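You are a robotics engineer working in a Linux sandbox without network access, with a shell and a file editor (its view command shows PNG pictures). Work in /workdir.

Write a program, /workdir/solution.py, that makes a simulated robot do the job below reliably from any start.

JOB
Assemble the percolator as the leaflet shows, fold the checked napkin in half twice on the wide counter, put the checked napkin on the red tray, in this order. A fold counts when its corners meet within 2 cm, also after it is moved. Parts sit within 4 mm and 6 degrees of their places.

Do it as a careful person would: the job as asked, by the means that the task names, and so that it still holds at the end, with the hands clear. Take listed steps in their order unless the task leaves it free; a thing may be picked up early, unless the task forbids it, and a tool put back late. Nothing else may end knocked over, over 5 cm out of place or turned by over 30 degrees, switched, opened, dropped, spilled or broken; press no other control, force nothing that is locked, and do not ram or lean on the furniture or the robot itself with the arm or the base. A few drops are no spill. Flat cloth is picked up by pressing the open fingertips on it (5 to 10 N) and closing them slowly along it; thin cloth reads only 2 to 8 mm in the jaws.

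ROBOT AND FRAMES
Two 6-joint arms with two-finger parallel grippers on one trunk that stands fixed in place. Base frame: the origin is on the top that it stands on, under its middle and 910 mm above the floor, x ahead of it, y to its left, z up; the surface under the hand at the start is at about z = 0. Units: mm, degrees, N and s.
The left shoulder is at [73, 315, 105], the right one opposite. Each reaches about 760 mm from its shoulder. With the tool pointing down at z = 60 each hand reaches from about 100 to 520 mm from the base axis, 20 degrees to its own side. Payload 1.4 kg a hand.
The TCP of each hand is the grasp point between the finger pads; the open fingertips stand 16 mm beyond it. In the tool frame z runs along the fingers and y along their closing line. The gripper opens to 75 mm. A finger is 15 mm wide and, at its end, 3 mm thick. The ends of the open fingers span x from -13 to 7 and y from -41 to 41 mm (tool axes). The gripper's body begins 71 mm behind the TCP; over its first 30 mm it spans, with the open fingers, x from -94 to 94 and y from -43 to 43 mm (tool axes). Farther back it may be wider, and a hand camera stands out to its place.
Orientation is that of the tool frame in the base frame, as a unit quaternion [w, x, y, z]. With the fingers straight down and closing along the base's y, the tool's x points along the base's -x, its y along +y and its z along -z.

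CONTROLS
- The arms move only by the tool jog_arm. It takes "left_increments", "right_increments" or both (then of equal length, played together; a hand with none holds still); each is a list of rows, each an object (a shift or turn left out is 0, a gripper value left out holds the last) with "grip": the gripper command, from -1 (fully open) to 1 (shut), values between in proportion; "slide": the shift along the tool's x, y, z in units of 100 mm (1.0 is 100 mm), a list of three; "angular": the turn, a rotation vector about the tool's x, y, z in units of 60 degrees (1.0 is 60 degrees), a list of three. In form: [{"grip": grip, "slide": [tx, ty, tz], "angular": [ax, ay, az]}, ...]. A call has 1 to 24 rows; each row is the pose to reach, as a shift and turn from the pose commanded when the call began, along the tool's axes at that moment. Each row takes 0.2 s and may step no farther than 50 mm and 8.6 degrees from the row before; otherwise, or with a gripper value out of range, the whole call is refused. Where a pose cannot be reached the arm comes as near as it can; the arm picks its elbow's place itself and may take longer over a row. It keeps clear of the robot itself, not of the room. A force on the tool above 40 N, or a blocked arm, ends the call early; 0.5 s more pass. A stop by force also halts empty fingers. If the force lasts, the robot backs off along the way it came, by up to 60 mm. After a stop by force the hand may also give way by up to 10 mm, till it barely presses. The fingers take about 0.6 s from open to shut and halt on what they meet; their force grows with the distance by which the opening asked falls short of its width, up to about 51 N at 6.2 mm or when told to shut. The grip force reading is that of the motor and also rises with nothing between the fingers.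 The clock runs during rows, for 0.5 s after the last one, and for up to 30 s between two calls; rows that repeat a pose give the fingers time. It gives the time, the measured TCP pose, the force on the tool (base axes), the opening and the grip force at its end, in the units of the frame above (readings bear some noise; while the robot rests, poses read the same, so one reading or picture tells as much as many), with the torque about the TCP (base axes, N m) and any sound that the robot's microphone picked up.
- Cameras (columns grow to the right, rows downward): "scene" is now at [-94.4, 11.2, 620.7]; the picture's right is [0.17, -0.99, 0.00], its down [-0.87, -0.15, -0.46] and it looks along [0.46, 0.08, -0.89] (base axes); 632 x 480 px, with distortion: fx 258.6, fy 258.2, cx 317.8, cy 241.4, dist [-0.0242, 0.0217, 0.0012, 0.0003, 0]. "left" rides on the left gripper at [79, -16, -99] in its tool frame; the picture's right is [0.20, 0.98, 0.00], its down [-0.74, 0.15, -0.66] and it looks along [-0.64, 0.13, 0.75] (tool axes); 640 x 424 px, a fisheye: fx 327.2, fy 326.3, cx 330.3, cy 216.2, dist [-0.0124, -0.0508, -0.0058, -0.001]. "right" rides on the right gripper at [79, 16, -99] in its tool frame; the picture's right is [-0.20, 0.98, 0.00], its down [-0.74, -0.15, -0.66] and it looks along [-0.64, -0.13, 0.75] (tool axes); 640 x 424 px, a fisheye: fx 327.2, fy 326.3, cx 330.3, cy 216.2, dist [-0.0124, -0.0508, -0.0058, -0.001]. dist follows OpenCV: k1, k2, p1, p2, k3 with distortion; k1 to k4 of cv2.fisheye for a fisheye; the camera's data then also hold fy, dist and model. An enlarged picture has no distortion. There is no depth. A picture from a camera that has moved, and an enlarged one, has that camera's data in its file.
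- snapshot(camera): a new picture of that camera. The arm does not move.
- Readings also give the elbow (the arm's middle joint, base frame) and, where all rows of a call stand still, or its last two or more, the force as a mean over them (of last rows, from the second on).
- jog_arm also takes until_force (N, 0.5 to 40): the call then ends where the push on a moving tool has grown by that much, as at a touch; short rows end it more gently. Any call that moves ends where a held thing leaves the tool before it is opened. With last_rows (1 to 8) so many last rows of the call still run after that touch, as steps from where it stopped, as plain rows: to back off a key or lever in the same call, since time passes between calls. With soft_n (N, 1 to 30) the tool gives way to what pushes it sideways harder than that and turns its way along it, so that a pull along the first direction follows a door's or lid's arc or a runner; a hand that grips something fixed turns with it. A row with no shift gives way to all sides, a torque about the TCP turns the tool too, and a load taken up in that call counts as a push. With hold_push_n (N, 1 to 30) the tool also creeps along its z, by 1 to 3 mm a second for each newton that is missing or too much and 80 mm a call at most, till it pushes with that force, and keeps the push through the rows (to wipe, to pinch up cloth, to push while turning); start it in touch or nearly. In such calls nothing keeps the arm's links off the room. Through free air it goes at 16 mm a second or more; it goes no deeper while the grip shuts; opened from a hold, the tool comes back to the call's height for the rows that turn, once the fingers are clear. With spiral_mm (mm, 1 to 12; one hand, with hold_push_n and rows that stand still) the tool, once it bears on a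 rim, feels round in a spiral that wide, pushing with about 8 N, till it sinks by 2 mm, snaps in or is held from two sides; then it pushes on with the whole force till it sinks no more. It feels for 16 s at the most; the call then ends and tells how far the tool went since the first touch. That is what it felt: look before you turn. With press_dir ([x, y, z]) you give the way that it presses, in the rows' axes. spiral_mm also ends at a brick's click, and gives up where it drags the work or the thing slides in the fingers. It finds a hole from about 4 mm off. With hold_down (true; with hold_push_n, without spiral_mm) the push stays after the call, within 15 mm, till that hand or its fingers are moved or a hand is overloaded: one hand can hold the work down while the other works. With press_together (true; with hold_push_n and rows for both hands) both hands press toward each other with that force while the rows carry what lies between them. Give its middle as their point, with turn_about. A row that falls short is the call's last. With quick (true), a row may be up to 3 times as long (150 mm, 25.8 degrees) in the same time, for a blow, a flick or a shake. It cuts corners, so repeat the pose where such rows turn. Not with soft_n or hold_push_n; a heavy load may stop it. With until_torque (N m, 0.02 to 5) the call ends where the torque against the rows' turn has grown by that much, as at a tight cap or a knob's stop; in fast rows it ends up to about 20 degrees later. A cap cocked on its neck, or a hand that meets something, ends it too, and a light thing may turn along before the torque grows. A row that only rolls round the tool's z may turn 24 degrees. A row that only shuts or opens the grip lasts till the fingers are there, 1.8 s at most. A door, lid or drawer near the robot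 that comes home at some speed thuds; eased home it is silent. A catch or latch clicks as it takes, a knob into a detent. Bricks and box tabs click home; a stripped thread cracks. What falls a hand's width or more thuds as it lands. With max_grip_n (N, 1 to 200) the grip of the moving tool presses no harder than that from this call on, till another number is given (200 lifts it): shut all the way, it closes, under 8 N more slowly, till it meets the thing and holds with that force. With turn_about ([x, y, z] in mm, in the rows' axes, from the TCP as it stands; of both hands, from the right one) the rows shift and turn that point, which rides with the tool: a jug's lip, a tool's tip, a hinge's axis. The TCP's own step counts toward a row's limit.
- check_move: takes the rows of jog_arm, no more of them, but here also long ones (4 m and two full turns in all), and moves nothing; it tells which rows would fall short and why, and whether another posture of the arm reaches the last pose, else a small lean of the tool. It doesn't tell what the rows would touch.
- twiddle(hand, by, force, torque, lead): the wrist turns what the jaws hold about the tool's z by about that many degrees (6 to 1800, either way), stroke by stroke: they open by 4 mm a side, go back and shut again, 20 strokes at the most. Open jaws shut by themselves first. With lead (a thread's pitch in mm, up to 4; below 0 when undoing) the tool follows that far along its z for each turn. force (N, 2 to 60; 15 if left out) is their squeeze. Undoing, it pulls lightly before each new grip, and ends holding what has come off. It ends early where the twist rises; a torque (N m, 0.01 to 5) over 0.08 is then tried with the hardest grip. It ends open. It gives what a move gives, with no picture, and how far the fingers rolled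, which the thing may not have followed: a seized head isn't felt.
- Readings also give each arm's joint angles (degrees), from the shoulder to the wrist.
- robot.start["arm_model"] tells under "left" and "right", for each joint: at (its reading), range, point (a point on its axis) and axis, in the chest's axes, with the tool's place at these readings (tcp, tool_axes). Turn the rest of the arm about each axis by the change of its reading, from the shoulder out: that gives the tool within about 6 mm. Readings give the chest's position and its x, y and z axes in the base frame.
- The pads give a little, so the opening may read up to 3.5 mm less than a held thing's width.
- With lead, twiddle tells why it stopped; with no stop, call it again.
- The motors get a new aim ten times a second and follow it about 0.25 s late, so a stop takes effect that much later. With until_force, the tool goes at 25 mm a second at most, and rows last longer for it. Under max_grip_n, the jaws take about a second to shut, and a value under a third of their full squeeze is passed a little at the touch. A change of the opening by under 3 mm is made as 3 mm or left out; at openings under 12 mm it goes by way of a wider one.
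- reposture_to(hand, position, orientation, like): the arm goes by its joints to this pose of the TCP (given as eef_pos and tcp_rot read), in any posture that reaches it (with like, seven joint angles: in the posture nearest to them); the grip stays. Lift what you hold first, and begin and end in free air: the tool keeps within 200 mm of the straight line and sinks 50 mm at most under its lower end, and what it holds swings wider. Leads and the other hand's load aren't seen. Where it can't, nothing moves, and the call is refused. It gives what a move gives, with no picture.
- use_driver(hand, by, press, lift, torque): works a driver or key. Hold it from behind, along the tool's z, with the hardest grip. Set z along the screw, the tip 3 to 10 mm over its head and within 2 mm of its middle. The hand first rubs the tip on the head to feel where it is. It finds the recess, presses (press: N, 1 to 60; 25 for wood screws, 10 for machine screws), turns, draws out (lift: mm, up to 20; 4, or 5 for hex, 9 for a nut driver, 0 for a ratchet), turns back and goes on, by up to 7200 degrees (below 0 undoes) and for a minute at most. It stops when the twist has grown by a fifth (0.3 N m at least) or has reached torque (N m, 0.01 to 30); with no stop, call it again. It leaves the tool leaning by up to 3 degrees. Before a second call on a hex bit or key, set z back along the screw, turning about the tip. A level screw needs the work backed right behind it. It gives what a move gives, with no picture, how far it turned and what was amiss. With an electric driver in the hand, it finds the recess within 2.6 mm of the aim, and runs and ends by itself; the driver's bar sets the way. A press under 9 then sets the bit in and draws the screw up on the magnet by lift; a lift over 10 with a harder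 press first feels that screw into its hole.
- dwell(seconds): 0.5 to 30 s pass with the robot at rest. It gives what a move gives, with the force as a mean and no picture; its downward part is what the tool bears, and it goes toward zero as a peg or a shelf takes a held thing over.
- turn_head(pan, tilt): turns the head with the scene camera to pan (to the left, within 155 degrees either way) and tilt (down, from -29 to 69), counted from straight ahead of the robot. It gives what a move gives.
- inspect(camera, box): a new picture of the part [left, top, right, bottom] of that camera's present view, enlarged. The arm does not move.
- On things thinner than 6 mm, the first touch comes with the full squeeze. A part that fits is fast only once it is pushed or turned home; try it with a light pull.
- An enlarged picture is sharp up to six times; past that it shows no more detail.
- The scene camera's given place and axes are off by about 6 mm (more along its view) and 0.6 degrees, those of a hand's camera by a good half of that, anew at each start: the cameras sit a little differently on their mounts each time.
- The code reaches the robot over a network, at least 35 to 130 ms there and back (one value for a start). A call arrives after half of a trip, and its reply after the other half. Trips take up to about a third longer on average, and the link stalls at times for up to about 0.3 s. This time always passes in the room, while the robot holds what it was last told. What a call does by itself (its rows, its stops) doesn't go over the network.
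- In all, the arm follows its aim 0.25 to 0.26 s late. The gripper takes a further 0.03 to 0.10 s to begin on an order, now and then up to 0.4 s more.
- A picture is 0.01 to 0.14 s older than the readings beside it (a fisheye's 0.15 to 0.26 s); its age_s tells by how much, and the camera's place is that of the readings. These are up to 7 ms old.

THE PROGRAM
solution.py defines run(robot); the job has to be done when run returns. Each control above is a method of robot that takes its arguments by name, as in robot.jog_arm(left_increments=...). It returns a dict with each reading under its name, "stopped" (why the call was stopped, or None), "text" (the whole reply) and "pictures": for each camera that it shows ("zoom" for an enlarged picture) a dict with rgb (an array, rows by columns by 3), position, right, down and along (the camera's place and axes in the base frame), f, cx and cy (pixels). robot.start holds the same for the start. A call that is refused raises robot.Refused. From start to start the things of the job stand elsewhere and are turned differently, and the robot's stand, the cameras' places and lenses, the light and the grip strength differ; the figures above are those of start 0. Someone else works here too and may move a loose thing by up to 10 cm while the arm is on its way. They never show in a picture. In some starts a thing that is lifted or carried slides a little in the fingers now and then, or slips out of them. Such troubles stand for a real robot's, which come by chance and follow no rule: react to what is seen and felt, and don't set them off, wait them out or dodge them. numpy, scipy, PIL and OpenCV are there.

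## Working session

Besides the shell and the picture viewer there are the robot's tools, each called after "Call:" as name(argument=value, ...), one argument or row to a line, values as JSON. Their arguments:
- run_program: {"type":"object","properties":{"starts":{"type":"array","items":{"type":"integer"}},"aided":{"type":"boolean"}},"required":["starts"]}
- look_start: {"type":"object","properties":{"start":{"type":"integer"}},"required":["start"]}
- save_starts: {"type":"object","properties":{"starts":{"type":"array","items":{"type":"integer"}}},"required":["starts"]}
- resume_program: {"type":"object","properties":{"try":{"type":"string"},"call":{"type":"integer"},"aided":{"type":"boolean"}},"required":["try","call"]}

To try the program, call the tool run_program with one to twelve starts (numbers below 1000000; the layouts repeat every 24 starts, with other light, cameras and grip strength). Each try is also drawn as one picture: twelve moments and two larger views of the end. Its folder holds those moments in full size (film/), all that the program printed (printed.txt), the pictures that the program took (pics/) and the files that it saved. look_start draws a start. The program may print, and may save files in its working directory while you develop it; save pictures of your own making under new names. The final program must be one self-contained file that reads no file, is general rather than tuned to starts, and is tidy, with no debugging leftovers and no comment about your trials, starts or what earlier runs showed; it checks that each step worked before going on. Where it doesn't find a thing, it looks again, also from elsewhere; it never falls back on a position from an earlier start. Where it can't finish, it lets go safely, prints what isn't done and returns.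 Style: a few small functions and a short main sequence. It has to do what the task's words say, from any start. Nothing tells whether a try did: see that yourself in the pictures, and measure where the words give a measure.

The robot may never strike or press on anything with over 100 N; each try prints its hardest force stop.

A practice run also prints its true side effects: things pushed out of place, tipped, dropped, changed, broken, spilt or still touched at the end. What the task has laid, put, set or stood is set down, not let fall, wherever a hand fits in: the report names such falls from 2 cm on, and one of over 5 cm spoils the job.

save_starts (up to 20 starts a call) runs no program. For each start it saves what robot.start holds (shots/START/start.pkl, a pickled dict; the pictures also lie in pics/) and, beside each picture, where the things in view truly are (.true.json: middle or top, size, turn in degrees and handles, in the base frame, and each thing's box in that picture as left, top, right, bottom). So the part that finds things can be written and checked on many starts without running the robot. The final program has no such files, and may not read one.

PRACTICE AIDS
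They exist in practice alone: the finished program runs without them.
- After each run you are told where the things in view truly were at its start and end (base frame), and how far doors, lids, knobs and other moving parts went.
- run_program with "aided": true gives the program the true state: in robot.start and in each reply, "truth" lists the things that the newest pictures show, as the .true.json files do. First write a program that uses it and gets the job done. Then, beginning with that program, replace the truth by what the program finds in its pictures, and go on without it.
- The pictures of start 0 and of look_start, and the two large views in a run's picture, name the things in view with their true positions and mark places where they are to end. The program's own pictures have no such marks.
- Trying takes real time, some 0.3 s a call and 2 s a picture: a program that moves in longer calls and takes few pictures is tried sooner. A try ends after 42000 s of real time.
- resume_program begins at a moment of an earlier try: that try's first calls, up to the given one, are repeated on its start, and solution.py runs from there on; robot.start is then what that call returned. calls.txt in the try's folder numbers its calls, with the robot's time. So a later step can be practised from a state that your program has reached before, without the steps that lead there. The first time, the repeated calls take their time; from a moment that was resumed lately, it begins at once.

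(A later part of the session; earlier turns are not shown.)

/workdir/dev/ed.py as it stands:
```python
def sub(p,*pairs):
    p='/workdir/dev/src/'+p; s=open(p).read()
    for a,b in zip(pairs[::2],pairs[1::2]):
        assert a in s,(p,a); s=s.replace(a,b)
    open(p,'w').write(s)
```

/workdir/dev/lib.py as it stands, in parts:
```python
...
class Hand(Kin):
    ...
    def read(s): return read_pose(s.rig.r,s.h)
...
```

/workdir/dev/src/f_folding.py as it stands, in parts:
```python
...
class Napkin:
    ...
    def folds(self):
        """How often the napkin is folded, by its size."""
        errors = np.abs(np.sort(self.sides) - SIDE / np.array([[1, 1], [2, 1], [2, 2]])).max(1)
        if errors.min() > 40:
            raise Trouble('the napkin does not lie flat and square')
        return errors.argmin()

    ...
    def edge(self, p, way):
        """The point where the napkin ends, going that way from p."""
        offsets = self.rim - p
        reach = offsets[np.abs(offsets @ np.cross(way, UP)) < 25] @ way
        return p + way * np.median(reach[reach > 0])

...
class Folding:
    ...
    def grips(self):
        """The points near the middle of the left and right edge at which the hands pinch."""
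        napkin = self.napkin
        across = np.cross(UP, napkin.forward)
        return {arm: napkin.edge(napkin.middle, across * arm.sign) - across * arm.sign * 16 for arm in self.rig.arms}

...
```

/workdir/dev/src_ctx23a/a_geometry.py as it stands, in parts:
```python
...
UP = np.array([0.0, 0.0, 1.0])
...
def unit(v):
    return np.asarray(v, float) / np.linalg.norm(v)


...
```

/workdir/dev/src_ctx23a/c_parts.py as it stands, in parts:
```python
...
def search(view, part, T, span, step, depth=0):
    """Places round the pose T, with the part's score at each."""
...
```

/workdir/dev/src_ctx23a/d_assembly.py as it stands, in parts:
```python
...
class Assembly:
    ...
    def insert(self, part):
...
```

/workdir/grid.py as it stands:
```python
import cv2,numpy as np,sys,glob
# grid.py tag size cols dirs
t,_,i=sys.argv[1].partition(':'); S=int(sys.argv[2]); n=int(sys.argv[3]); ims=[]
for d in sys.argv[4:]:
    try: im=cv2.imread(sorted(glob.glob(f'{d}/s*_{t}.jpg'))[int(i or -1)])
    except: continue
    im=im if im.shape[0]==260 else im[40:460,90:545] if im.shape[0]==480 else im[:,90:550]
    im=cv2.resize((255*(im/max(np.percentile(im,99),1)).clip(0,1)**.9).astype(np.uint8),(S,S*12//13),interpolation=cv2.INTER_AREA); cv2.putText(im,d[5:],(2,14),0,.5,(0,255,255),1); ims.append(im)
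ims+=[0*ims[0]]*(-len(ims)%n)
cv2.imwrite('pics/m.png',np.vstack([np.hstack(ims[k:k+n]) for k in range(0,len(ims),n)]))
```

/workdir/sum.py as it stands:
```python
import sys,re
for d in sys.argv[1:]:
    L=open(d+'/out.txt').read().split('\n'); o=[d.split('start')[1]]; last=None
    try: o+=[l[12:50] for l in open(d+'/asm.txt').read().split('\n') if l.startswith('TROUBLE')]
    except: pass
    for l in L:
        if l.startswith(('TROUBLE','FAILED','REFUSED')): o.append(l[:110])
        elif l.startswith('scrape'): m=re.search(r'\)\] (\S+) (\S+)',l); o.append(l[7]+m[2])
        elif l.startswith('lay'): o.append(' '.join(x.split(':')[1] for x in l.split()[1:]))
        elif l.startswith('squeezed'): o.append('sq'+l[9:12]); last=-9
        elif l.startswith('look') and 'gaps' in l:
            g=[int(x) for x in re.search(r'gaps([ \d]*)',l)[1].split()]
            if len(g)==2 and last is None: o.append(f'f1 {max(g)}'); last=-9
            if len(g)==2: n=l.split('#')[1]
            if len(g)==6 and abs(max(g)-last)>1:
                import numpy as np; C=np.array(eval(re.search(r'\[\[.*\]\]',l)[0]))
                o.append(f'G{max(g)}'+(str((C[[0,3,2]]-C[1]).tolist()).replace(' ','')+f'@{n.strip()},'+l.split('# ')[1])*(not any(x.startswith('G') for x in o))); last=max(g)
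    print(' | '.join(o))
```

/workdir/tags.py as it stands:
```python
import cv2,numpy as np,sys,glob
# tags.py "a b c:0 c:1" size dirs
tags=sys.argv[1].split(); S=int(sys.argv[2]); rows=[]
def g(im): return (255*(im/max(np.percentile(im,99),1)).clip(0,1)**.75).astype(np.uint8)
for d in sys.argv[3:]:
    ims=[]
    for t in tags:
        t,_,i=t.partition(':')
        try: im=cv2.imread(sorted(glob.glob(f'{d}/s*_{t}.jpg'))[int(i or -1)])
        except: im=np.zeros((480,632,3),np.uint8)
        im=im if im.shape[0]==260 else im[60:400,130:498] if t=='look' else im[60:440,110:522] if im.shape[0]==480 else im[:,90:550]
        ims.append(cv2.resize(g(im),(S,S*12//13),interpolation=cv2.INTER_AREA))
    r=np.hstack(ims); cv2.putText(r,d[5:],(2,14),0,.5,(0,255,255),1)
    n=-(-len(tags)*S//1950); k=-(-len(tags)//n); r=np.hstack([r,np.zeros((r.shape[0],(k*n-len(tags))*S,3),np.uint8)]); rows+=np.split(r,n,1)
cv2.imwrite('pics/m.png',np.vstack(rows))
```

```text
truly, at the start (base frame, mm): percolator middle [412.0, 113.0, 58.0], turned 174.0 degrees; pump stem middle [229.0, 399.0, 56.0], turned 104.0 degrees; coil spring middle [299.0, 351.0, 12.0], turned 104.0 degrees; coffee strainer middle [253.0, 276.0, 22.0], turned 104.0 degrees; spreader disc middle [381.0, 307.0, 10.0], turned 104.0 degrees; percolator lid middle [344.0, 426.0, 24.0], turned 104.0 degrees; checked napkin middle [390.0, -178.0, 0.0], its own corners [[193.0, -23.0, 1.0], [237.0, -364.0, 1.0], [577.0, -326.0, 1.0], [533.0, 14.0, 1.0]], 100% lying open; wide counter top [400.0, 70.0, 0.0], turned -90.0 degrees; red tray top [301.0, 355.0, 4.0], turned 104.0 degrees; microwave door middle [481.0, -493.0, 144.0], turned to 0.0 degrees (shut 0.0, open 100.0); red tray middle [301.0, 355.0, 6.0],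 turned 104.0 degrees; microwave time dial middle [236.0, -468.0, 149.0], turned to 0.0 degrees (shut 0.0, open 330.0); microwave stop button middle [258.0, -477.0, 47.0], slid to -0.0 (shut 0.0, open 2.0); microwave start button middle [214.0, -477.0, 47.0], slid to -0.0 (shut 0.0, open 2.0); orange t-shirt middle [195.0, 794.0, 2.0], its own corners (two of the hem, then the upper outer ends) [[362.0, 1025.0, 2.0], [29.0, 1025.0, 2.0], [-57.0, 679.0, 3.0], [447.0, 679.0, 3.0]], the middle of its top edge [195.0, 591.0, 2.0], 100% lying open; microwave turntable middle [472.0, -663.0, 49.0], turned to 0.0 degrees (shut 0.0, open 90.0)
truly, at the end (base frame, mm): percolator middle [412.0, 113.0, 58.0], turned 174.0 degrees; pump stem middle [229.0, 399.0, 56.0], turned 104.0 degrees; coil spring middle [299.0, 351.0, 12.0], turned 104.0 degrees; coffee strainer middle [253.0, 276.0, 22.0], turned 104.0 degrees; spreader disc middle [381.0, 307.0, 10.0], turned 104.0 degrees; percolator lid middle [344.0, 426.0, 24.0], turned 104.0 degrees; checked napkin middle [316.0, -161.0, 5.0], its own corners [[438.0, -230.0, 20.0], [156.0, -248.0, 1.0], [162.0, -242.0, 2.0], [407.0, -190.0, 4.0]], 46% lying open; wide counter top [400.0, 70.0, 0.0], turned -90.0 degrees; red tray top [301.0, 355.0, 4.0], turned 104.0 degrees; microwave door middle [481.0, -493.0, 144.0], turned to 0.0 degrees (shut 0.0, open 100.0); microwave time dial middle [236.0, -468.0, 149.0], turned to 0.0 degrees (shut 0.0, open 330.0); percolator leaflet middle [737.0, 274.0, 133.0], turned -86.0 degrees
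truly, parts that move: microwave door turns from 0 (shut) to 100 (open) degrees: 0 at the start, 0 to 0 on the way, 0 at the end; microwave time dial turns from 0 (shut) to 330 (open) degrees: 0 at the start, 0 to 0 on the way, 0 at the end; microwave stop button slides from 0 (shut) to 2 (open) mm: -0 at the start, -0 to -0 on the way, -0 at the end; microwave start button slides from 0 (shut) to 2 (open) mm: -0 at the start, -0 to -0 on the way, -0 at the end; microwave turntable turns from 0 (shut) to 90 (open) degrees: 0 at the start, 0 to 0 on the way, 0 at the end; toaster cancel button slides from 0 (shut) to 2 (open) mm: -0 at the start, -0 to -0 on the way, -0 at the end; toaster browning dial turns from 0 (shut) to 250 (open) degrees: 100 at the start, 100 to 100 on the way, 100 at the end; back bar stool seat turns from -90 (shut) to 90 (open) degrees: 0 at the start, 0 to 0 on the way, 0 at the end
Trying again: the napkin is not where it was seen
Trying again: the fingers do not catch the corner

start 202: the program ran to its end; ended at 400 s after 316 calls; force stops 0; side effects: none; picture: runs/164_start202/film.png
truly, at the start (base frame, mm): percolator middle [355.0, 202.0, 58.0], turned 6.0 degrees; pump stem middle [195.0, 376.0, 56.0], turned 176.0 degrees; coil spring middle [263.0, 428.0, 12.0], turned 176.0 degrees; coffee strainer middle [320.0, 362.0, 22.0], turned 176.0 degrees; spreader disc middle [329.0, 494.0, 10.0], turned 176.0 degrees; percolator lid middle [205.0, 494.0, 24.0], turned 176.0 degrees; checked napkin middle [373.0, -142.0, 0.0], its own corners [[209.0, 47.0, 1.0], [188.0, -295.0, 1.0], [529.0, -323.0, 1.0], [550.0, 19.0, 1.0]], 100% lying open; wide counter top [400.0, 120.0, 0.0], turned -90.0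 degrees; red tray top [259.0, 432.0, 4.0], turned 176.0 degrees; microwave door middle [481.0, -443.0, 144.0], turned to 0.0 degrees (shut 0.0, open 100.0); microwave stop button middle [258.0, -427.0, 47.0], slid to -0.0 (shut 0.0, open 2.0); red tray middle [259.0, 432.0, 6.0], turned 176.0 degrees; microwave start button middle [214.0, -427.0, 47.0], slid to -0.0 (shut 0.0, open 2.0); orange t-shirt middle [195.0, 844.0, 2.0], its own corners (two of the hem, then the upper outer ends) [[362.0, 1075.0, 2.0], [29.0, 1075.0, 2.0], [-57.0, 729.0, 3.0], [447.0, 729.0, 3.0]], the middle of its top edge [195.0, 641.0, 2.0], 100% lying open; microwave turntable middle [472.0, -614.0, 49.0], turned to 0.0 degrees (shut 0.0, open 90.0); toaster cancel button middle [-10.0, -445.0, 38.0], slid to -0.0 (shut 0.0, open 2.0)
truly, at the end (base frame, mm): percolator middle [355.0, 202.0, 58.0], turned 6.0 degrees; pump stem middle [195.0, 376.0, 56.0], turned 176.0 degrees; coil spring middle [263.0, 428.0, 12.0], turned 176.0 degrees; coffee strainer middle [320.0, 362.0, 22.0], turned 176.0 degrees; spreader disc middle [329.0, 494.0, 10.0], turned 176.0 degrees; percolator lid middle [205.0, 494.0, 24.0], turned 176.0 degrees; checked napkin middle [291.0, -143.0, 3.0], its own corners [[467.0, -205.0, 1.0], [131.0, -222.0, 1.0], [120.0, -219.0, 1.0], [436.0, -219.0, 1.0]], 51% lying open; wide counter top [400.0, 120.0, 0.0], turned -90.0 degrees; red tray top [259.0, 432.0, 4.0], turned 176.0 degrees; microwave door middle [481.0, -443.0, 144.0], turned to 0.0 degrees (shut 0.0, open 100.0); microwave stop button middle [258.0, -427.0, 47.0], slid to -0.0 (shut 0.0, open 2.0); microwave time dial middle [236.0, -418.0, 149.0], turned to 0.0 degrees (shut 0.0, open 330.0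); microwave start button middle [214.0, -427.0, 47.0], slid to -0.0 (shut 0.0, open 2.0); microwave turntable middle [472.0, -614.0, 49.0], turned to 0.0 degrees (shut 0.0, open 90.0); percolator leaflet middle [606.0, 335.0, 133.0], turned -104.0 degrees; red tray middle [259.0, 432.0, 6.0], turned 176.0 degrees
truly, parts that move: microwave door turns from 0 (shut) to 100 (open) degrees: 0 at the start, 0 to 0 on the way, 0 at the end; microwave stop button slides from 0 (shut) to 2 (open) mm: -0 at the start, -0 to -0 on the way, -0 at the end; microwave start button slides from 0 (shut) to 2 (open) mm: -0 at the start, -0 to -0 on the way, -0 at the end; microwave turntable turns from 0 (shut) to 90 (open) degrees: 0 at the start, 0 to 0 on the way, 0 at the end; toaster cancel button slides from 0 (shut) to 2 (open) mm: -0 at the start, -0 to -0 on the way, -0 at the end; microwave time dial turns from 0 (shut) to 330 (open) degrees: 0 at the start, 0 to 0 on the way, 0 at the end; toaster browning dial turns from 0 (shut) to 250 (open) degrees: 100 at the start, 100 to 100 on the way, 100 at the end; toaster lever slides from 0 (shut) to 76 (open) mm: -0 at the start, -0 to -0 on the way, -0 at the end
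Trying again: the fingers do not catch the corner
Trying again: the napkin is not where it was seen

start 203: the program ran to its end; ended at 357 s after 254 calls; force stops 0; side effects: none; picture: runs/164_start203/film.png
truly, at the start (base frame, mm): percolator middle [404.0, 77.0, 58.0], turned 5.0 degrees; pump stem middle [363.0, 315.0, 56.0], turned -113.0 degrees; coil spring middle [336.0, 396.0, 12.0], turned -113.0 degrees; coffee strainer middle [417.0, 429.0, 22.0], turned -113.0 degrees; spreader disc middle [295.0, 480.0, 10.0], turned -113.0 degrees; percolator lid middle [254.0, 362.0, 24.0], turned -113.0 degrees; checked napkin middle [370.0, -179.0, 0.0], its own corners [[169.0, -30.0, 1.0], [223.0, -369.0, 1.0], [562.0, -322.0, 1.0], [508.0, 17.0, 1.0]], 100% lying open; wide counter top [400.0, 70.0, 0.0], turned -90.0 degrees; red tray top [330.0, 393.0, 4.0], turned -113.0 degrees; red tray middle [330.0, 393.0, 6.0], turned -113.0 degrees; microwave door middle [481.0, -493.0, 144.0], turned to 0.0 degrees (shut 0.0, open 100.0); microwave time dial middle [236.0, -468.0, 149.0], turned to 0.0 degrees (shut 0.0, open 330.0); microwave stop button middle [258.0, -477.0, 47.0], slid to -0.0 (shut 0.0, open 2.0); microwave start button middle [214.0, -477.0, 47.0], slid to -0.0 (shut 0.0, open 2.0); percolator leaflet middle [710.0, 234.0, 133.0], turned -89.0 degrees; microwave turntable middle [472.0, -663.0, 49.0], turned to 0.0 degrees (shut 0.0, open 90.0)
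truly, at the end (base frame, mm): percolator middle [404.0, 77.0, 58.0], turned 5.0 degrees; pump stem middle [363.0, 315.0, 56.0], turned -113.0 degrees; coil spring middle [336.0, 396.0, 12.0], turned -113.0 degrees; coffee strainer middle [417.0, 429.0, 22.0], turned -113.0 degrees; spreader disc middle [295.0, 480.0, 10.0], turned -113.0 degrees; percolator lid middle [254.0, 362.0, 24.0], turned -113.0 degrees; checked napkin middle [332.0, -194.0, 4.0], its own corners [[236.0, -239.0, 3.0], [262.0, -261.0, 1.0], [243.0, -255.0, 1.0], [221.0, -235.0, 14.0]], 29% lying open; wide counter top [400.0, 70.0, 0.0], turned -90.0 degrees; red tray top [330.0, 393.0, 4.0], turned -113.0 degrees; microwave time dial middle [236.0, -468.0, 149.0], turned to 0.0 degrees (shut 0.0, open 330.0); microwave door middle [481.0, -493.0, 144.0], turned to 0.0 degrees (shut 0.0, open 100.0); microwave stop button middle [258.0, -477.0, 47.0], slid to -0.0 (shut 0.0, open 2.0); red tray middle [330.0, 393.0, 6.0], turned -113.0 degrees; microwave start button middle [214.0, -477.0, 47.0], slid to -0.0 (shut 0.0, open 2.0); glass dish middle [425.0, -678.0, 296.0], turned 180.0 degrees
truly, parts that move: microwave door turns from 0 (shut) to 100 (open) degrees: 0 at the start, 0 to 0 on the way, 0 at the end; microwave time dial turns from 0 (shut) to 330 (open) degrees: 0 at the start, 0 to 0 on the way, 0 at the end; microwave stop button slides from 0 (shut) to 2 (open) mm: -0 at the start, -0 to -0 on the way, -0 at the end; microwave start button slides from 0 (shut) to 2 (open) mm: -0 at the start, -0 to -0 on the way, -0 at the end; microwave turntable turns from 0 (shut) to 90 (open) degrees: 0 at the start, 0 to 0 on the way, 0 at the end; toaster cancel button slides from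 0 (shut) to 2 (open) mm: -0 at the start, -0 to -0 on the way, -0 at the end; toaster browning dial turns from 0 (shut) to 250 (open) degrees: 100 at the start, 100 to 100 on the way, 100 at the end; back bar stool seat turns from -90 (shut) to 90 (open) degrees: 0 at the start, 0 to 0 on the way, 0 at the end
```

```bash
cd /workdir && python3 sum.py runs/164_* && grep -h "^scrape l" runs/164_*/out.txt | cut -c10-60 | tr '\n' ';' | cut -c1-1800; python3 tags.py "A:0 B:0 C:0 z" 300 runs/164_start19[2-7]
```

```text
192 | f1 11 | r53 | l26 | l19 | TROUBLE fold the napkin is not where it was seen | r34 | l26 | l6 | l-7 | l-7 | TROUBLE fold the napkin is not where it was seen | r35 | l19 | l-9 | l5 | l10 | l7 | TROUBLE fold the fingers do not catch the corner | FAILED the fingers do not catch the corner
193 | f1 10 | r47 | l3 | l32 | 245/126 25=5,1 | G20[[-11,14],[-9,11],[-8,3]]@140,248
194 | f1 35 | r49 | l40 | 238/128 24=5,0 | G120[[-3,6],[69,98],[9,0]]@161,247
195 | f1 13 | r41 | l14 | l-23 | l-13 | l-14 | l-14 | TROUBLE fold the fingers do not catch the corner | r49 | l9 | TROUBLE fold the napkin is not where it was seen | r45 | l26 | l3 | l-9 | l-18 | l-13 | TROUBLE fold the fingers do not catch the corner | FAILED the fingers do not catch the corner
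196 | f1 10 | r51 | l-11 | l33 | 235/124 27=9,3 | G26[[-10,8],[-10,22],[-4,1]]@115,211
197 | f1 15 | r4 | r39 | TROUBLE fold the napkin is not where it was seen | r51 | l28 | 216/128 182/127 34=5,-2 | G25[[-7,-14],[-23,-1],[-2,-6]]@196,280
198 | TROUBLE fold the fingers catch no cloth | TROUBLE fold the napkin does not lie flat and square | TROUBLE fold the napkin does not lie flat and square | FAILED the napkin does not lie flat and square
199 | f1 9 | r39 | l19 | l-10 | l-17 | l-22 | TROUBLE fold the napkin is not where it was seen | r42 | l-6 | l-6 | l-6 | l-4 | l-9 | TROUBLE fold the fingers do not catch the corner | r34 | l-8 | l-9 | l-8 | l-6 | l-4 | TROUBLE fold the fingers do not catch the corner | FAILED the fingers do not catch the corner
200 | f1 8 | r57 | l27 | l1 | l28 | 247/126 24=5,-0 | G13[[-2,2],[-11,-5],[-7,2]]@152,273
201 | f1 12 | r53 | l-16 | l-14 | TROUBLE fold the napkin is not where it was seen | r45 | l14 | l13 | l3 | l2 | l3 | TROUBLE fold the fingers do not catch the corner | r41 | TROUBLE fold the napkin is not where it was seen | FAILED the napkin is not where it was seen
202 | f1 10 | r42 | l-12 | l-11 | l-11 | l9 | l-7 | TROUBLE fold the fingers do not catch the corner | TROUBLE fold the napkin is not where it was seen | TROUBLE fold the napkin is not where it was seen | FAILED the napkin is not where it was seen
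203 | f1 9 | r41 | l4 | l32 | 232/126 34=11,7 36=8,9 | G50[[-31,14],[-46,14],[-20,0]]@137,253
[3,-2,(-15,1),(-22,7)] 1.70 26;[4,-1,(-15,0),(-27,6)] 0.80 19;[3,-1,(-22,0),(-28,5)] 2.00 26;[7,1,(-24,0),(-36,3)] 1.70 6;[-4,-17,(-30,0),(-37,5)] 0.00 -7;[2,-2,(-16,0),(-17,3)] 2.20 -7;[3,-3,(-26,0),(-22,1)] 2.20 19;[9,-1,(-31,1),(-46,7)] 1.70 -9;[4,-11,(-52,2),(-55,3)] 1.70 5;[5,-4,(-82,16),(-85,21)] 2.00 10;[3,-3,(-23,0),(-23,0)] 2.20 7;[4,-9,(-23,0),(-24,1)] 1.50 3;[4,0,(-24,0),(-19,-2)] 1.50 32;[2,0,(-36,4),(-48,18)] 3.10 40;[3,-1,(-22,-1),(-30,2)] 1.50 14;[5,0,(4,-1),(3,1)] 0.00 -23;[4,1,(6,0),(4,2)] 0.00 -13;[3,0,(-19,0),(-13,-3)] 0.00 -14;[4,1,(-24,0),(-17,-3)] 0.00 -14;[4,-6,(-22,0),(-28,2)] 2.00 9;[3,1,(-25,0),(-29,2)] 1.50 26;[4,0,(-25,0),(-28,2)] 0.70 3;[4,0,(-12,-1),(-17,2)] 0.00 -9;[5,-5,(-21,0),(-28,5)] 2.20 -18;[3,0,(-27,0),(-29,0)] 2.00 -13;[2,4,(-24,0),(-21,-2)] 0.00 -11;[5,-9,(-19,0),(-15,-2)] 1.80 33;[3,0,(-22,2),(-34,12)] 2.50 28;[4,0,(-26,0),(-29,2)] 1.90 19;[3,0,(-29,0),(-35,4)] 1.70 -10;[3,-1,(-33,0),(-30,-1)] 0.00 -17;[4,2,(-18,1),(-25,4)] 0.00 -22;[4,4,(-24,0),(-15,-3)] 0.00 -6;[1,-2,(0,0),(0,0)] 0.00 -6;[4,-1,(0,2),(0,1)] 0.00 -6;[4,1,(-6,1),(0,-1)] 0.00 -4;[4,1,(-25,0),(-24,0)] 0.00 -9;[5,0,(-28,0),(-24,-2)] 0.00 -8;[3,-1,(0,0),(-2,-1)] 0.00 -9;[4,1,(-22,0),(-17,-2)] 0.00 -8;[2,-1,(-26,0),(-24,-2)] 0.00 -6;[5,1,(-29,0),(-24,-2)] 0.00 -4;[3,0,(-32,5),(-61,29)] 1.40 27;[1,0,(-41,6),(-63,21)] 1.70 1;[5,-1,(-32,7),(-58,26)] 1.70 28;[5,-1,(-18,0),(-14,2)] 0.00 -16;[3,5,(-17,0),(-12,3)] 0.00 -14;[10,2,(-23,0),(-7,-4)] 0.00 14;[6,-8,(-76,13),(-75,14)] 0.00 13;[-1,-3,(-29,0),(-30,2)] 1.60 3;[6,-4,(-32,1),(-33,2)] 1.60 2;[10,6,(-19,0),(-31,5)] 2.00 3;[4,-7,(-22,0),(-21,1)] 0.00 -12;[4,-7,(-22,0),(-18,-1)] 0.00 -11;[4,-5,(-17,0),(-17,1)] 0.00 -11;[4,-8,(-5,0),(-4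,1)] 1.70 9;[3,-6,(-5,0),(-4,3)] 1.30 -7;[4,0,(-24,3),(-45,19)] 0.00 4;[3,0,(-25,2),(-42,20
```

View /workdir/pics/m.png

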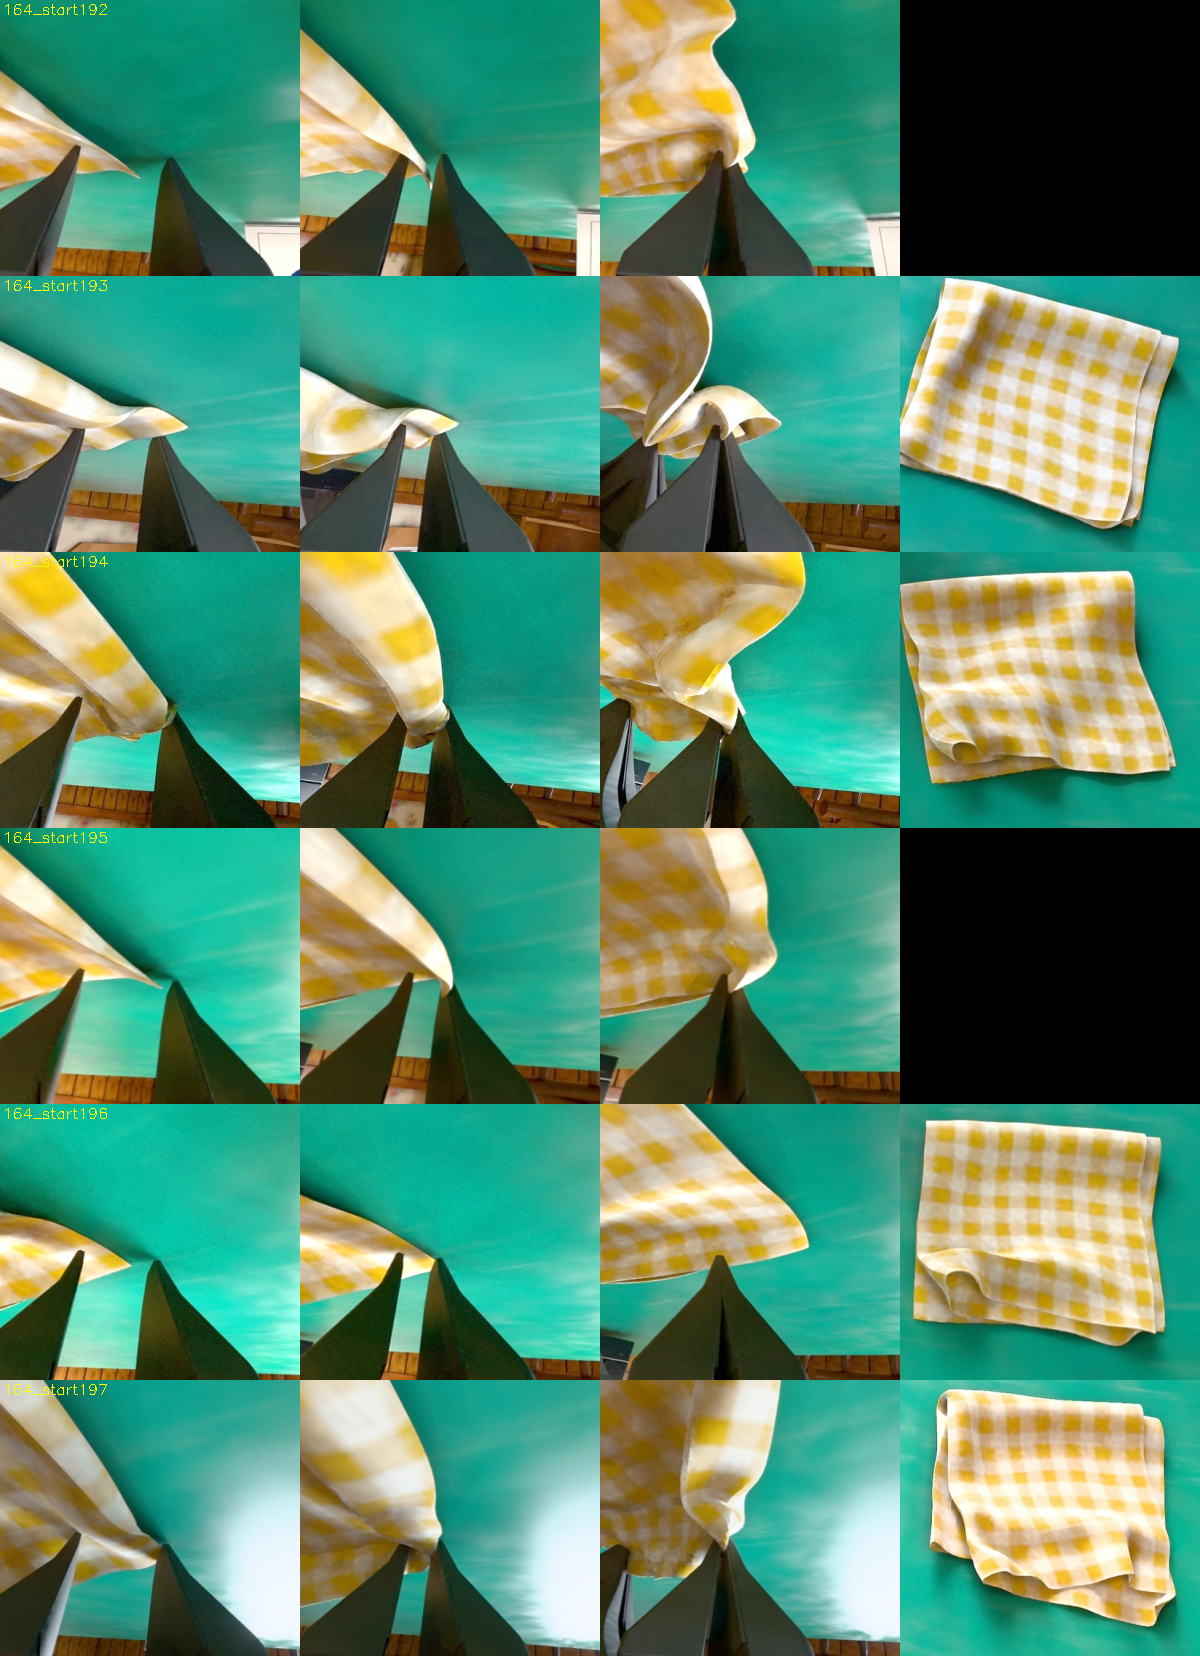

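```bash
cd /workdir && cat > st2.py <<'E'
import sys,re,ast,numpy as np
for d in sys.argv[1:]:
    try: L=open(d+'/out.txt').read().split('\n')
    except: continue
    i=[k for k,l in enumerate(L) if l.startswith('down')]
    if not i: continue
    i=i[-1]
    f1=[re.search(r'(\[\[.*\]\])',l)[1] for l in L[:i] if l.startswith('look') and '[[' in l]
    nx=[l for l in L[i:] if l.startswith('look')]
    if not nx or not f1: continue
    P=np.array(ast.literal_eval(re.search(r'(\[\[.*\]\])',nx[0])[1]))
    if len(P)!=4: continue
    sr=[l for l in L if l.startswith("scrape r")][-1].split()[3:]; sl=[l for l in L if l.startswith("scrape l")][-1].split()[3:5]
    s=lambda v:str(np.array(v).tolist()).replace(' ','')
    print(d[5:].replace('_start',':'),f1[0],f1[-1],'| N',s(P[2]-P[1]),'i-o',s(P[3]-P[0]),'o',s((P[0]-(P[1]+P[2])/2).round().astype(int)),*sr,'|',*sl,'|',' '.join(x.split(':')[1] for x in L[i-1].split()[1:])[-20:])
E
python3 st2.py runs/161_* runs/164_* runs/157_*
```

```text
161:168 [[-3,-9],[-3,-9]] [[-9,2],[-10,1]] | N [-9,1] i-o [0,-1] o [24,6] 3.10 46 [[-3,-2,8],[2,-3,11]] | 2.10 44 | 231/130 36=-2,5
161:169 [[-7,-8],[-7,-9]] [[-8,7],[-10,5]] | N [-9,6] i-o [2,6] o [14,-1] 1.90 44 [[1,-3,5],[-4,-3,16]] | 1.90 45 | 233/126 35=2,2
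161:170 [[-3,-6],[-5,-7]] [[-6,2],[-7,4]] | N [-6,0] i-o [4,15] o [26,-2] 2.20 45 [[-2,-4,8],[-2,-4,16]] | 2.20 43 | 232/127 39=2,1
161:171 [[-8,-12],[1,-13]] [[-12,8],[-13,-2]] | N [-14,6] i-o [6,0] o [9,-2] 2.30 37 [[-1,-3,7],[8,-3,14]] | 1.60 38 | 240/127 33=4,-4
161:173 [[-7,-9],[-1,-11]] [[-9,8],[-11,-1]] | N [-11,5] i-o [3,2] o [10,6] 1.80 52 [[-6,-3,8],[1,-3,15]] | 1.90 44 | /127 45=11,11 32=5,7
161:174 [[-10,7],[-35,7]] [[7,9],[4,33]] | N [8,9] i-o [36,45] o [16,-8] 1.60 55 [[-10,-2,6],[-37,-17,4]] | 1.90 46 | 26 25=-10,-10 45=0,0
161:175 [[-4,-8],[0,-9]] [[-8,3],[-9,-1]] | N [-9,3] i-o [5,9] o [20,2] 1.80 42 [[-2,-2,7],[1,-2,15]] | 2.10 28 | 242/127 39=3,4
161:176 [[-3,-7],[-4,-8]] [[-7,3],[-8,4]] | N [-2,2] i-o [0,2] o [14,3] 2.20 52 [[-7,-2,11],[-4,-2,14]] | 1.90 37 | 238/127 32=-1,11
161:177 [[-7,-10],[0,-10]] [[-10,6],[-11,-2]] | N [-11,6] i-o [-7,-7] o [20,0] 2.20 52 [[3,-3,0],[6,-2,-6]] | 1.90 36 | 229/128 36=2,0
161:183 [[0,-8],[1,-8]] [[-8,0],[-8,-3]] | N [-11,-1] i-o [-4,-6] o [8,6] 2.30 44 [[-3,-3,11],[5,-3,15]] | 1.40 32 | 247/130 31=3,1
161:191 [[-9,-10],[-3,-11]] [[-11,8],[-12,1]] | N [-12,7] i-o [-4,5] o [14,-2] 2.20 43 [[-3,-1,9],[4,-1,13]] | 1.80 38 | 127 39=11,11 25=6,12
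164:193 [[-6,-9],[-2,-8]] [[-8,5],[-9,1]] | N [-8,3] i-o [2,-3] o [-7,12] 2.00 47 [[-2,-2,10],[2,-2,13]] | 1.50 32 | 245/126 25=5,1
164:194 [[0,9],[-34,10]] [[9,0],[6,34]] | N [9,0] i-o [72,92] o [-8,6] 1.60 49 [[-1,-3,4],[-30,-11,8]] | 3.10 40 | 238/128 24=5,0
164:196 [[-1,-8],[0,-10]] [[-7,1],[-10,-1]] | N [-4,1] i-o [0,14] o [-8,8] 2.30 51 [[-1,2,3],[2,2,12]] | 1.80 33 | 235/124 27=9,3
164:197 [[-9,-12],[1,-13]] [[-7,-6],[-6,-3]] | N [-2,-6] i-o [-16,13] o [-6,-11] 2.50 51 [[-5,-4,3],[3,-4,12]] | 2.50 28 | /128 182/127 34=5,-2
164:200 [[-2,-5],[-6,-5]] [[-5,2],[-7,3]] | N [-7,2] i-o [-9,-7] o [2,1] 2.00 57 [[-3,-1,8],[0,-2,-4]] | 1.70 28 | 247/126 24=5,-0
164:203 [[-5,-7],[-3,-7]] [[-6,4],[-10,0]] | N [-20,0] i-o [-15,0] o [-21,14] 1.90 41 [[-1,-2,5],[2,-3,14]] | 1.90 32 | 2/126 34=11,7 36=8,9
157:156 [[-4,-9],[-6,-10]] [[-8,5],[-11,5]] | N [-10,3] i-o [-2,1] o [23,-28] 2.30 50 [[-5,-1,9],[-2,-3,12]] | 2.20 46 | 247/128 32=7,11
157:157 [[-10,-12],[4,-13]] [[-12,6],[-13,-5]] | N [-9,6] i-o [5,-5] o [16,-16] 2.30 43 [[-2,-3,0],[7,-3,14]] | 2.00 35 | 230/126 28=-4,-12
157:158 [[-3,-6],[-6,-8]] [[-6,3],[-3,0]] | N [-6,3] i-o [-10,-3] o [21,-2] 2.40 50 [[-4,-5,16],[1,-5,2]] | 2.10 30 | 237/125 33=-1,-8
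157:159 [[-4,-7],[-5,-8]] [[-7,3],[-9,2]] | N [-8,3] i-o [-3,-1] o [15,2] 1.90 51 [[-5,-3,11],[-1,-2,14]] | 1.90 41 | 238/127 33=2,8
157:160 [[-6,1],[-37,-5]] [[0,7],[-9,35]] | N [0,6] i-o [101,58] o [7,-1] 1.90 42 [[1,-4,5],[-24,0,7]] | 1.90 43 | 250/125 18=1,11
157:161 [[-8,-9],[0,-10]] [[-8,7],[-11,0]] | N [-11,5] i-o [-11,3] o [-2,8] 2.00 54 [[2,-1,3],[7,0,-5]] | 2.00 47 | 242/128 31=1,1
157:162 [[-8,-11],[1,-12]] [[-10,7],[-11,-2]] | N [-11,1] i-o [-7,-1] o [-14,52] 2.40 46 [[-6,-3,11],[3,-3,15]] | 1.90 41 | 243/127 28=-2,-6
157:163 [[-8,-9],[-3,-10]] [[-9,9],[-11,2]] | N [-9,8] i-o [-7,4] o [6,-20] 2.20 51 [[-5,-3,1],[-4,-1,-7]] | 2.20 43 | 233/129 27=-0,-6
157:164 [[0,-7],[0,-8]] [[-6,1],[-8,-1]] | N [-9,-1] i-o [21,-3] o [-12,48] 2.00 43 [[-3,-3,5],[1,-3,13]] | 2.00 46 | -13 136/122 34=-5,-5
157:166 [[-5,-9],[1,-9]] [[-9,5],[-10,0]] | N [-9,3] i-o [-2,13] o [6,-4] 2.20 42 [[1,-3,4],[1,-3,14]] | 2.00 41 | 244/128 26=-2,-4
```

```bash
cd /workdir && for d in runs/164_* runs/161_start174 runs/157_start160; do echo ${d#runs/} $(grep -m1 "^stances" $d/out.txt | cut -c9-) $(grep -m1 "^level" $d/out.txt | cut -c7-110) $(grep -m1 "^pinch" $d/out.txt); done; python3 - <<'E'
import cv2,numpy as np,glob
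rows=[]
for d in ['164_start194','161_start174','157_start160','164_start198','164_start193','164_start196','164_start197','164_start200']:
    f=sorted(glob.glob(f'/workdir/runs/{d}/s*_o.jpg'))[:2]
    r=np.hstack([cv2.resize(cv2.imread(x)[60:400,110:522],(330,272)) for x in f]); cv2.putText(r,d,(2,14),0,.5,(0,0,255),1); rows.append(r)
cv2.imwrite('/workdir/pics/m.png',np.hstack([np.vstack(rows[:4]),np.vstack(rows[4:])]))
E
```

```text
164_start192 [10. -1. 0.] [-20. -1. 0.] 21.38 [-18 -12 0 -9 -9 0] [0 10 10 0] pinch 2.00 2.00
164_start193 [ 5. -1. 0.] [ 0. -1. 0.] 14.91 [11 14 -19 0 0] [10 0 12 9 15 -12 0] pinch 2.00 2.00
164_start194 [10. -1. 0.] [-25. -1. 0.] 21.82 [-22 -24 -13 -13 0 -15 -8 0] [33 11 12 0 10 11 0] pinch 1.80 1.80
164_start195 [ 0. -1. 0.] [ 0. -1. 0.] 37.46 [18 24 -23 -14 0 0] [21 19 0 8 0] pinch 2.00 2.00
164_start196 [ 0. -1. 0.] [ 0. -1. 0.] 23.35 [14 -13 -18 15 0 -18 0] [-30 18 16 -26 17 -26 0 0] pinch 1.80 1.80
164_start197 [ 0. -1. 0.] [ 0. -1. 0.] 24.76 [15 -15 -16 12 10 0 0] [-21 25 19 -11 0 9 8 0] pinch 1.70 2.00
164_start198 [ 0. -1. 0.] [ 0. -1. 0.] 15.65 [20 10 0 -10 -11 -10 0] [0 12 12 -13 0] pinch 1.80 0.00
164_start199 [ 0. -1. 0.] [-20. -1. 0.] 16.17 [0 0] [0 13 10 12 -8 -13 0] pinch 1.90 1.90
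164_start200 [ 0. -1. 0.] [-10. -1. 0.] 15.79 [22 -17 0 0] [-12 18 -14 0 0] pinch 2.00 2.00
164_start201 [ 0. -1. 0.] [-5. -1. 0.] 17.71 [18 -15 -21 0 0] [0 15 0] pinch 1.80 1.80
164_start202 [ 0. -1. 0.] [-10. -1. 0.] 17.96 [9 -29 -27 0 -11 -11 13 0] [-14 27 29 -12 -9 26 -14 -19 0 28 14 -13 0] pinch 2.00 2.00
164_start203 [ 0. -1. 0.] [-15. -1. 0.] 15.86 [10 17 -22 -15 0 -10 -12 0] [13 14 0 15 -9 -9 10 9 0] pinch 1.90 2.20
161_start174 [ 0. -1. 0.] [ 0. -1. 0.] 15.00 [13 11 -27 -26 0 -9 0] [-16 0 13 10 0] pinch 1.90 1.90
157_start160 [ 0. -1. 0.] [ 0. -1. 0.] 17.24 [13 19 -18 -26 -16 -11 14 0 0] [-12 32 17 -19 -15 36 0 13 -11 -8 20 0] pinch 1.60 2.20
```

View /workdir/pics/m.png

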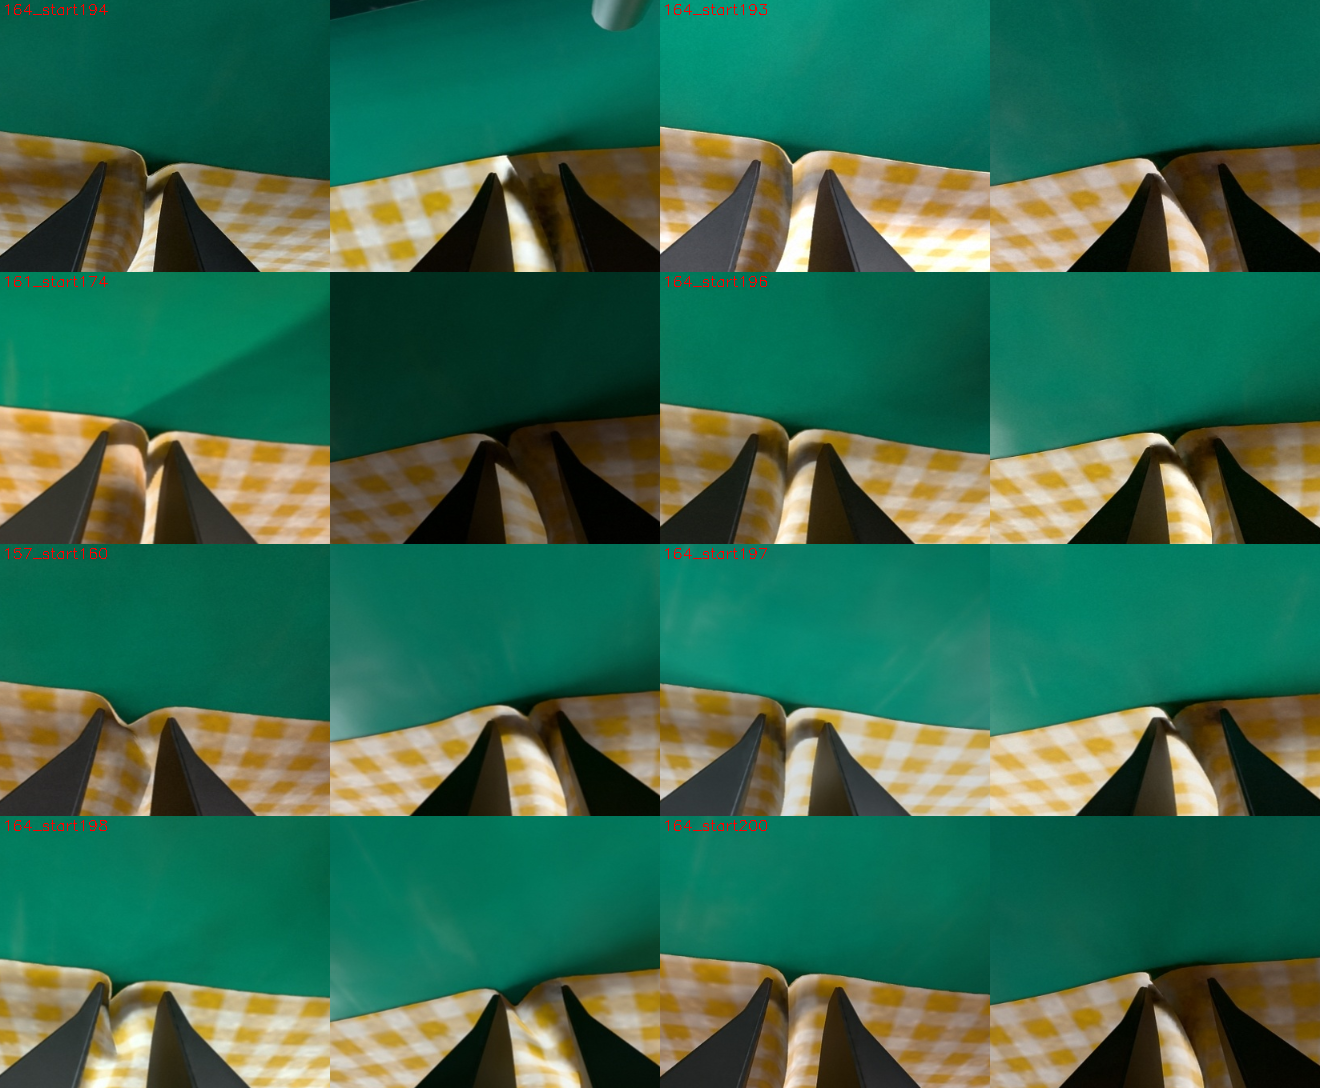

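```bash
cd /workdir && python3 - <<'E'
import sys; sys.path.insert(0,'dev')
from ed import sub
sub('f_folding.py','''        across = np.cross(UP, napkin.forward)
        return {arm: napkin.edge(''','''        near_left, near_right, far_right, far_left = napkin.corners
        across = unit(near_left - near_right + far_left - far_right)
        return {arm: napkin.edge(''','errors.min() > 40','errors.min() > 55')
E
python3 rel.py runs/161_* runs/164_* | cut -c1-90; python3 grid.py z 380 4 runs/161_*
```

```text
161_start168 pre [[-34,8],[-37,7],[-9,-1]] post [[-29,5],[-29,4],[-9,-1]] 3.10 46 | 2.10 4
161_start169 pre [[-32,-3],[-35,7],[-8,-7]] post [[-19,-4],[-21,2],[-9,-6]] 1.90 44 | 1.90
161_start170 pre [[-38,7],[-40,11],[-7,-1]] post [[-29,-2],[-33,13],[-6,0]] 2.20 45 | 2.20
161_start171 pre [[-27,2],[-31,-1],[-14,-6]] post [[-16,-5],[-22,-5],[-14,-6]] 2.30 37 | 1
161_start173 pre [[-25,14],[-28,13],[-11,-5]] post [[-15,4],[-18,6],[-11,-5]] 1.80 52 | 1.
161_start174 pre [[-34,3],[-48,39],[7,-9]] post [[-12,-12],[-48,33],[8,-9]] 1.60 55 | 1.90
161_start175 pre [[-28,11],[-31,13],[-8,-2]] post [[-25,1],[-30,10],[-9,-3]] 1.80 42 | 2.1
161_start176 pre [[-29,10],[-31,9],[-2,-3]] post [[-15,2],[-15,4],[-2,-2]] 2.20 52 | 1.90 
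161_start177 pre [[-35,0],[-34,-7],[-11,-5]] post [[-26,-3],[-19,-10],[-11,-6]] 2.20 52 | 
161_start183 pre [[-29,10],[-31,3],[-11,-2]] post [[-13,6],[-9,0],[-11,1]] 2.30 44 | 1.40 
161_start191 pre [[-26,10],[-30,5],[-11,-6]] post [[-20,-5],[-16,0],[-12,-7]] 2.20 43 | 1.
164_start193 pre [[-22,12],[-23,9],[-6,-4]] post [[3,11],[1,8],[-8,-3]] 2.00 47 | 1.50 32 
164_start194 pre [[-7,11],[-56,102],[9,-2]] post [[12,6],[-60,98],[9,0]] 1.60 49 | 3.10 40
164_start196 pre [[-22,4],[-26,5],[-4,-1]] post [[6,7],[6,21],[-4,-1]] 2.30 51 | 1.80 33 |
164_start197 pre [[-30,6],[-33,2],[-4,7]] post [[5,-8],[21,5],[-2,6]] 2.50 51 | 2.50 28 | 
164_start200 pre [[-17,12],[-14,5],[-6,-2]] post [[-5,0],[4,-7],[-7,-2]] 2.00 57 | 1.70 28
164_start203 pre [[-35,-4],[-37,-3],[-19,-5]] post [[11,14],[26,14],[-20,0]] 1.90 41 | 1.9
```

View /workdir/pics/m.png

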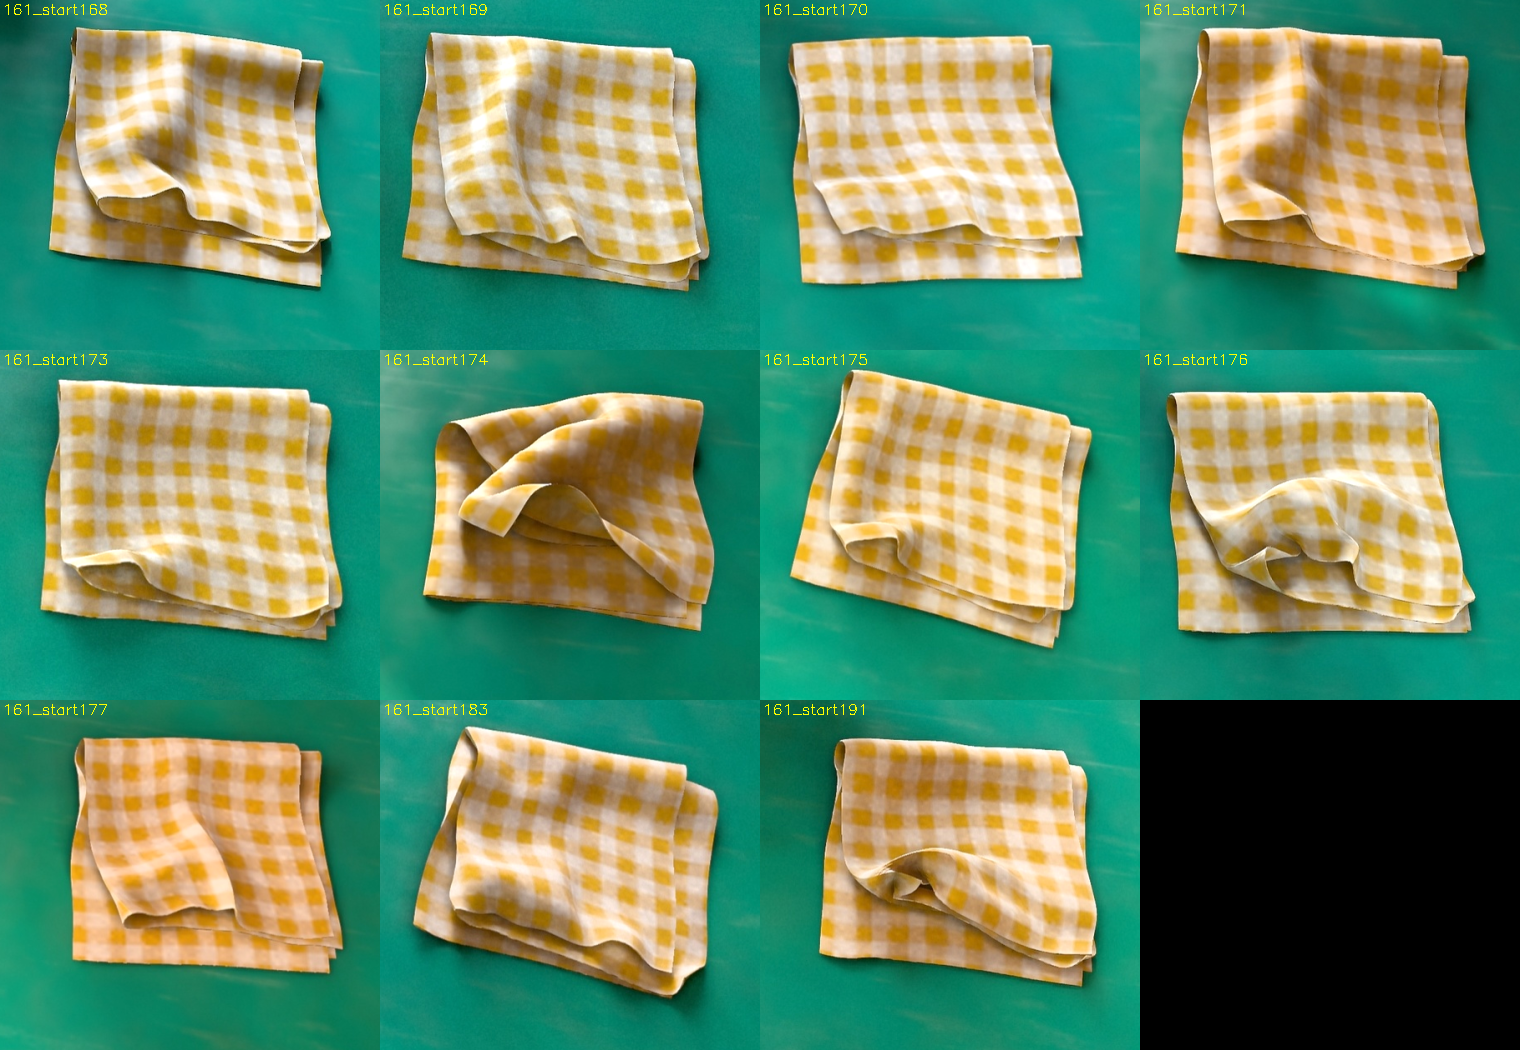

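```bash
cd /workdir && ls *.md *.txt dev/*.md dev/*.txt 2>/dev/null; python3 - <<'E'
import glob,re,collections
R=collections.defaultdict(list)
for d in glob.glob('/workdir/runs/*_start*'):
    try: L=open(d+'/out.txt').read().split('\n')
    except: continue
    n=int(d.split('/')[-1].split('_')[0])
    for l in L:
        m=re.search(r'gaps([ \d]*)',l)
        if m and len(m[1].split())==6:
            R[n].append((max(map(int,m[1].split())), 'S' if any(x.startswith('scrape') for x in L) else 'T')); break
print('; '.join(f"{n}{v[0][1]} "+' '.join(str(g) for g,_ in sorted(v)) for n,v in sorted(R.items()) if len(v)>2))
E
```

```text
dev/par.txt
layouts.txt
55T 18 151 187; 58T 35 71 71; 77T 37 54 63 71; 83T 29 46 48 72; 100S 15 25 30; 103S 18 22 23 40 45 48; 132S 30 36 68; 143S 16 16 18 18 18 22 36 39 39 45 74 136; 157S 15 21 23 26 32 37 40 51 58 123; 161S 16 19 21 22 23 24 26 31 32 35 70; 164S 13 20 25 26 50 120
```

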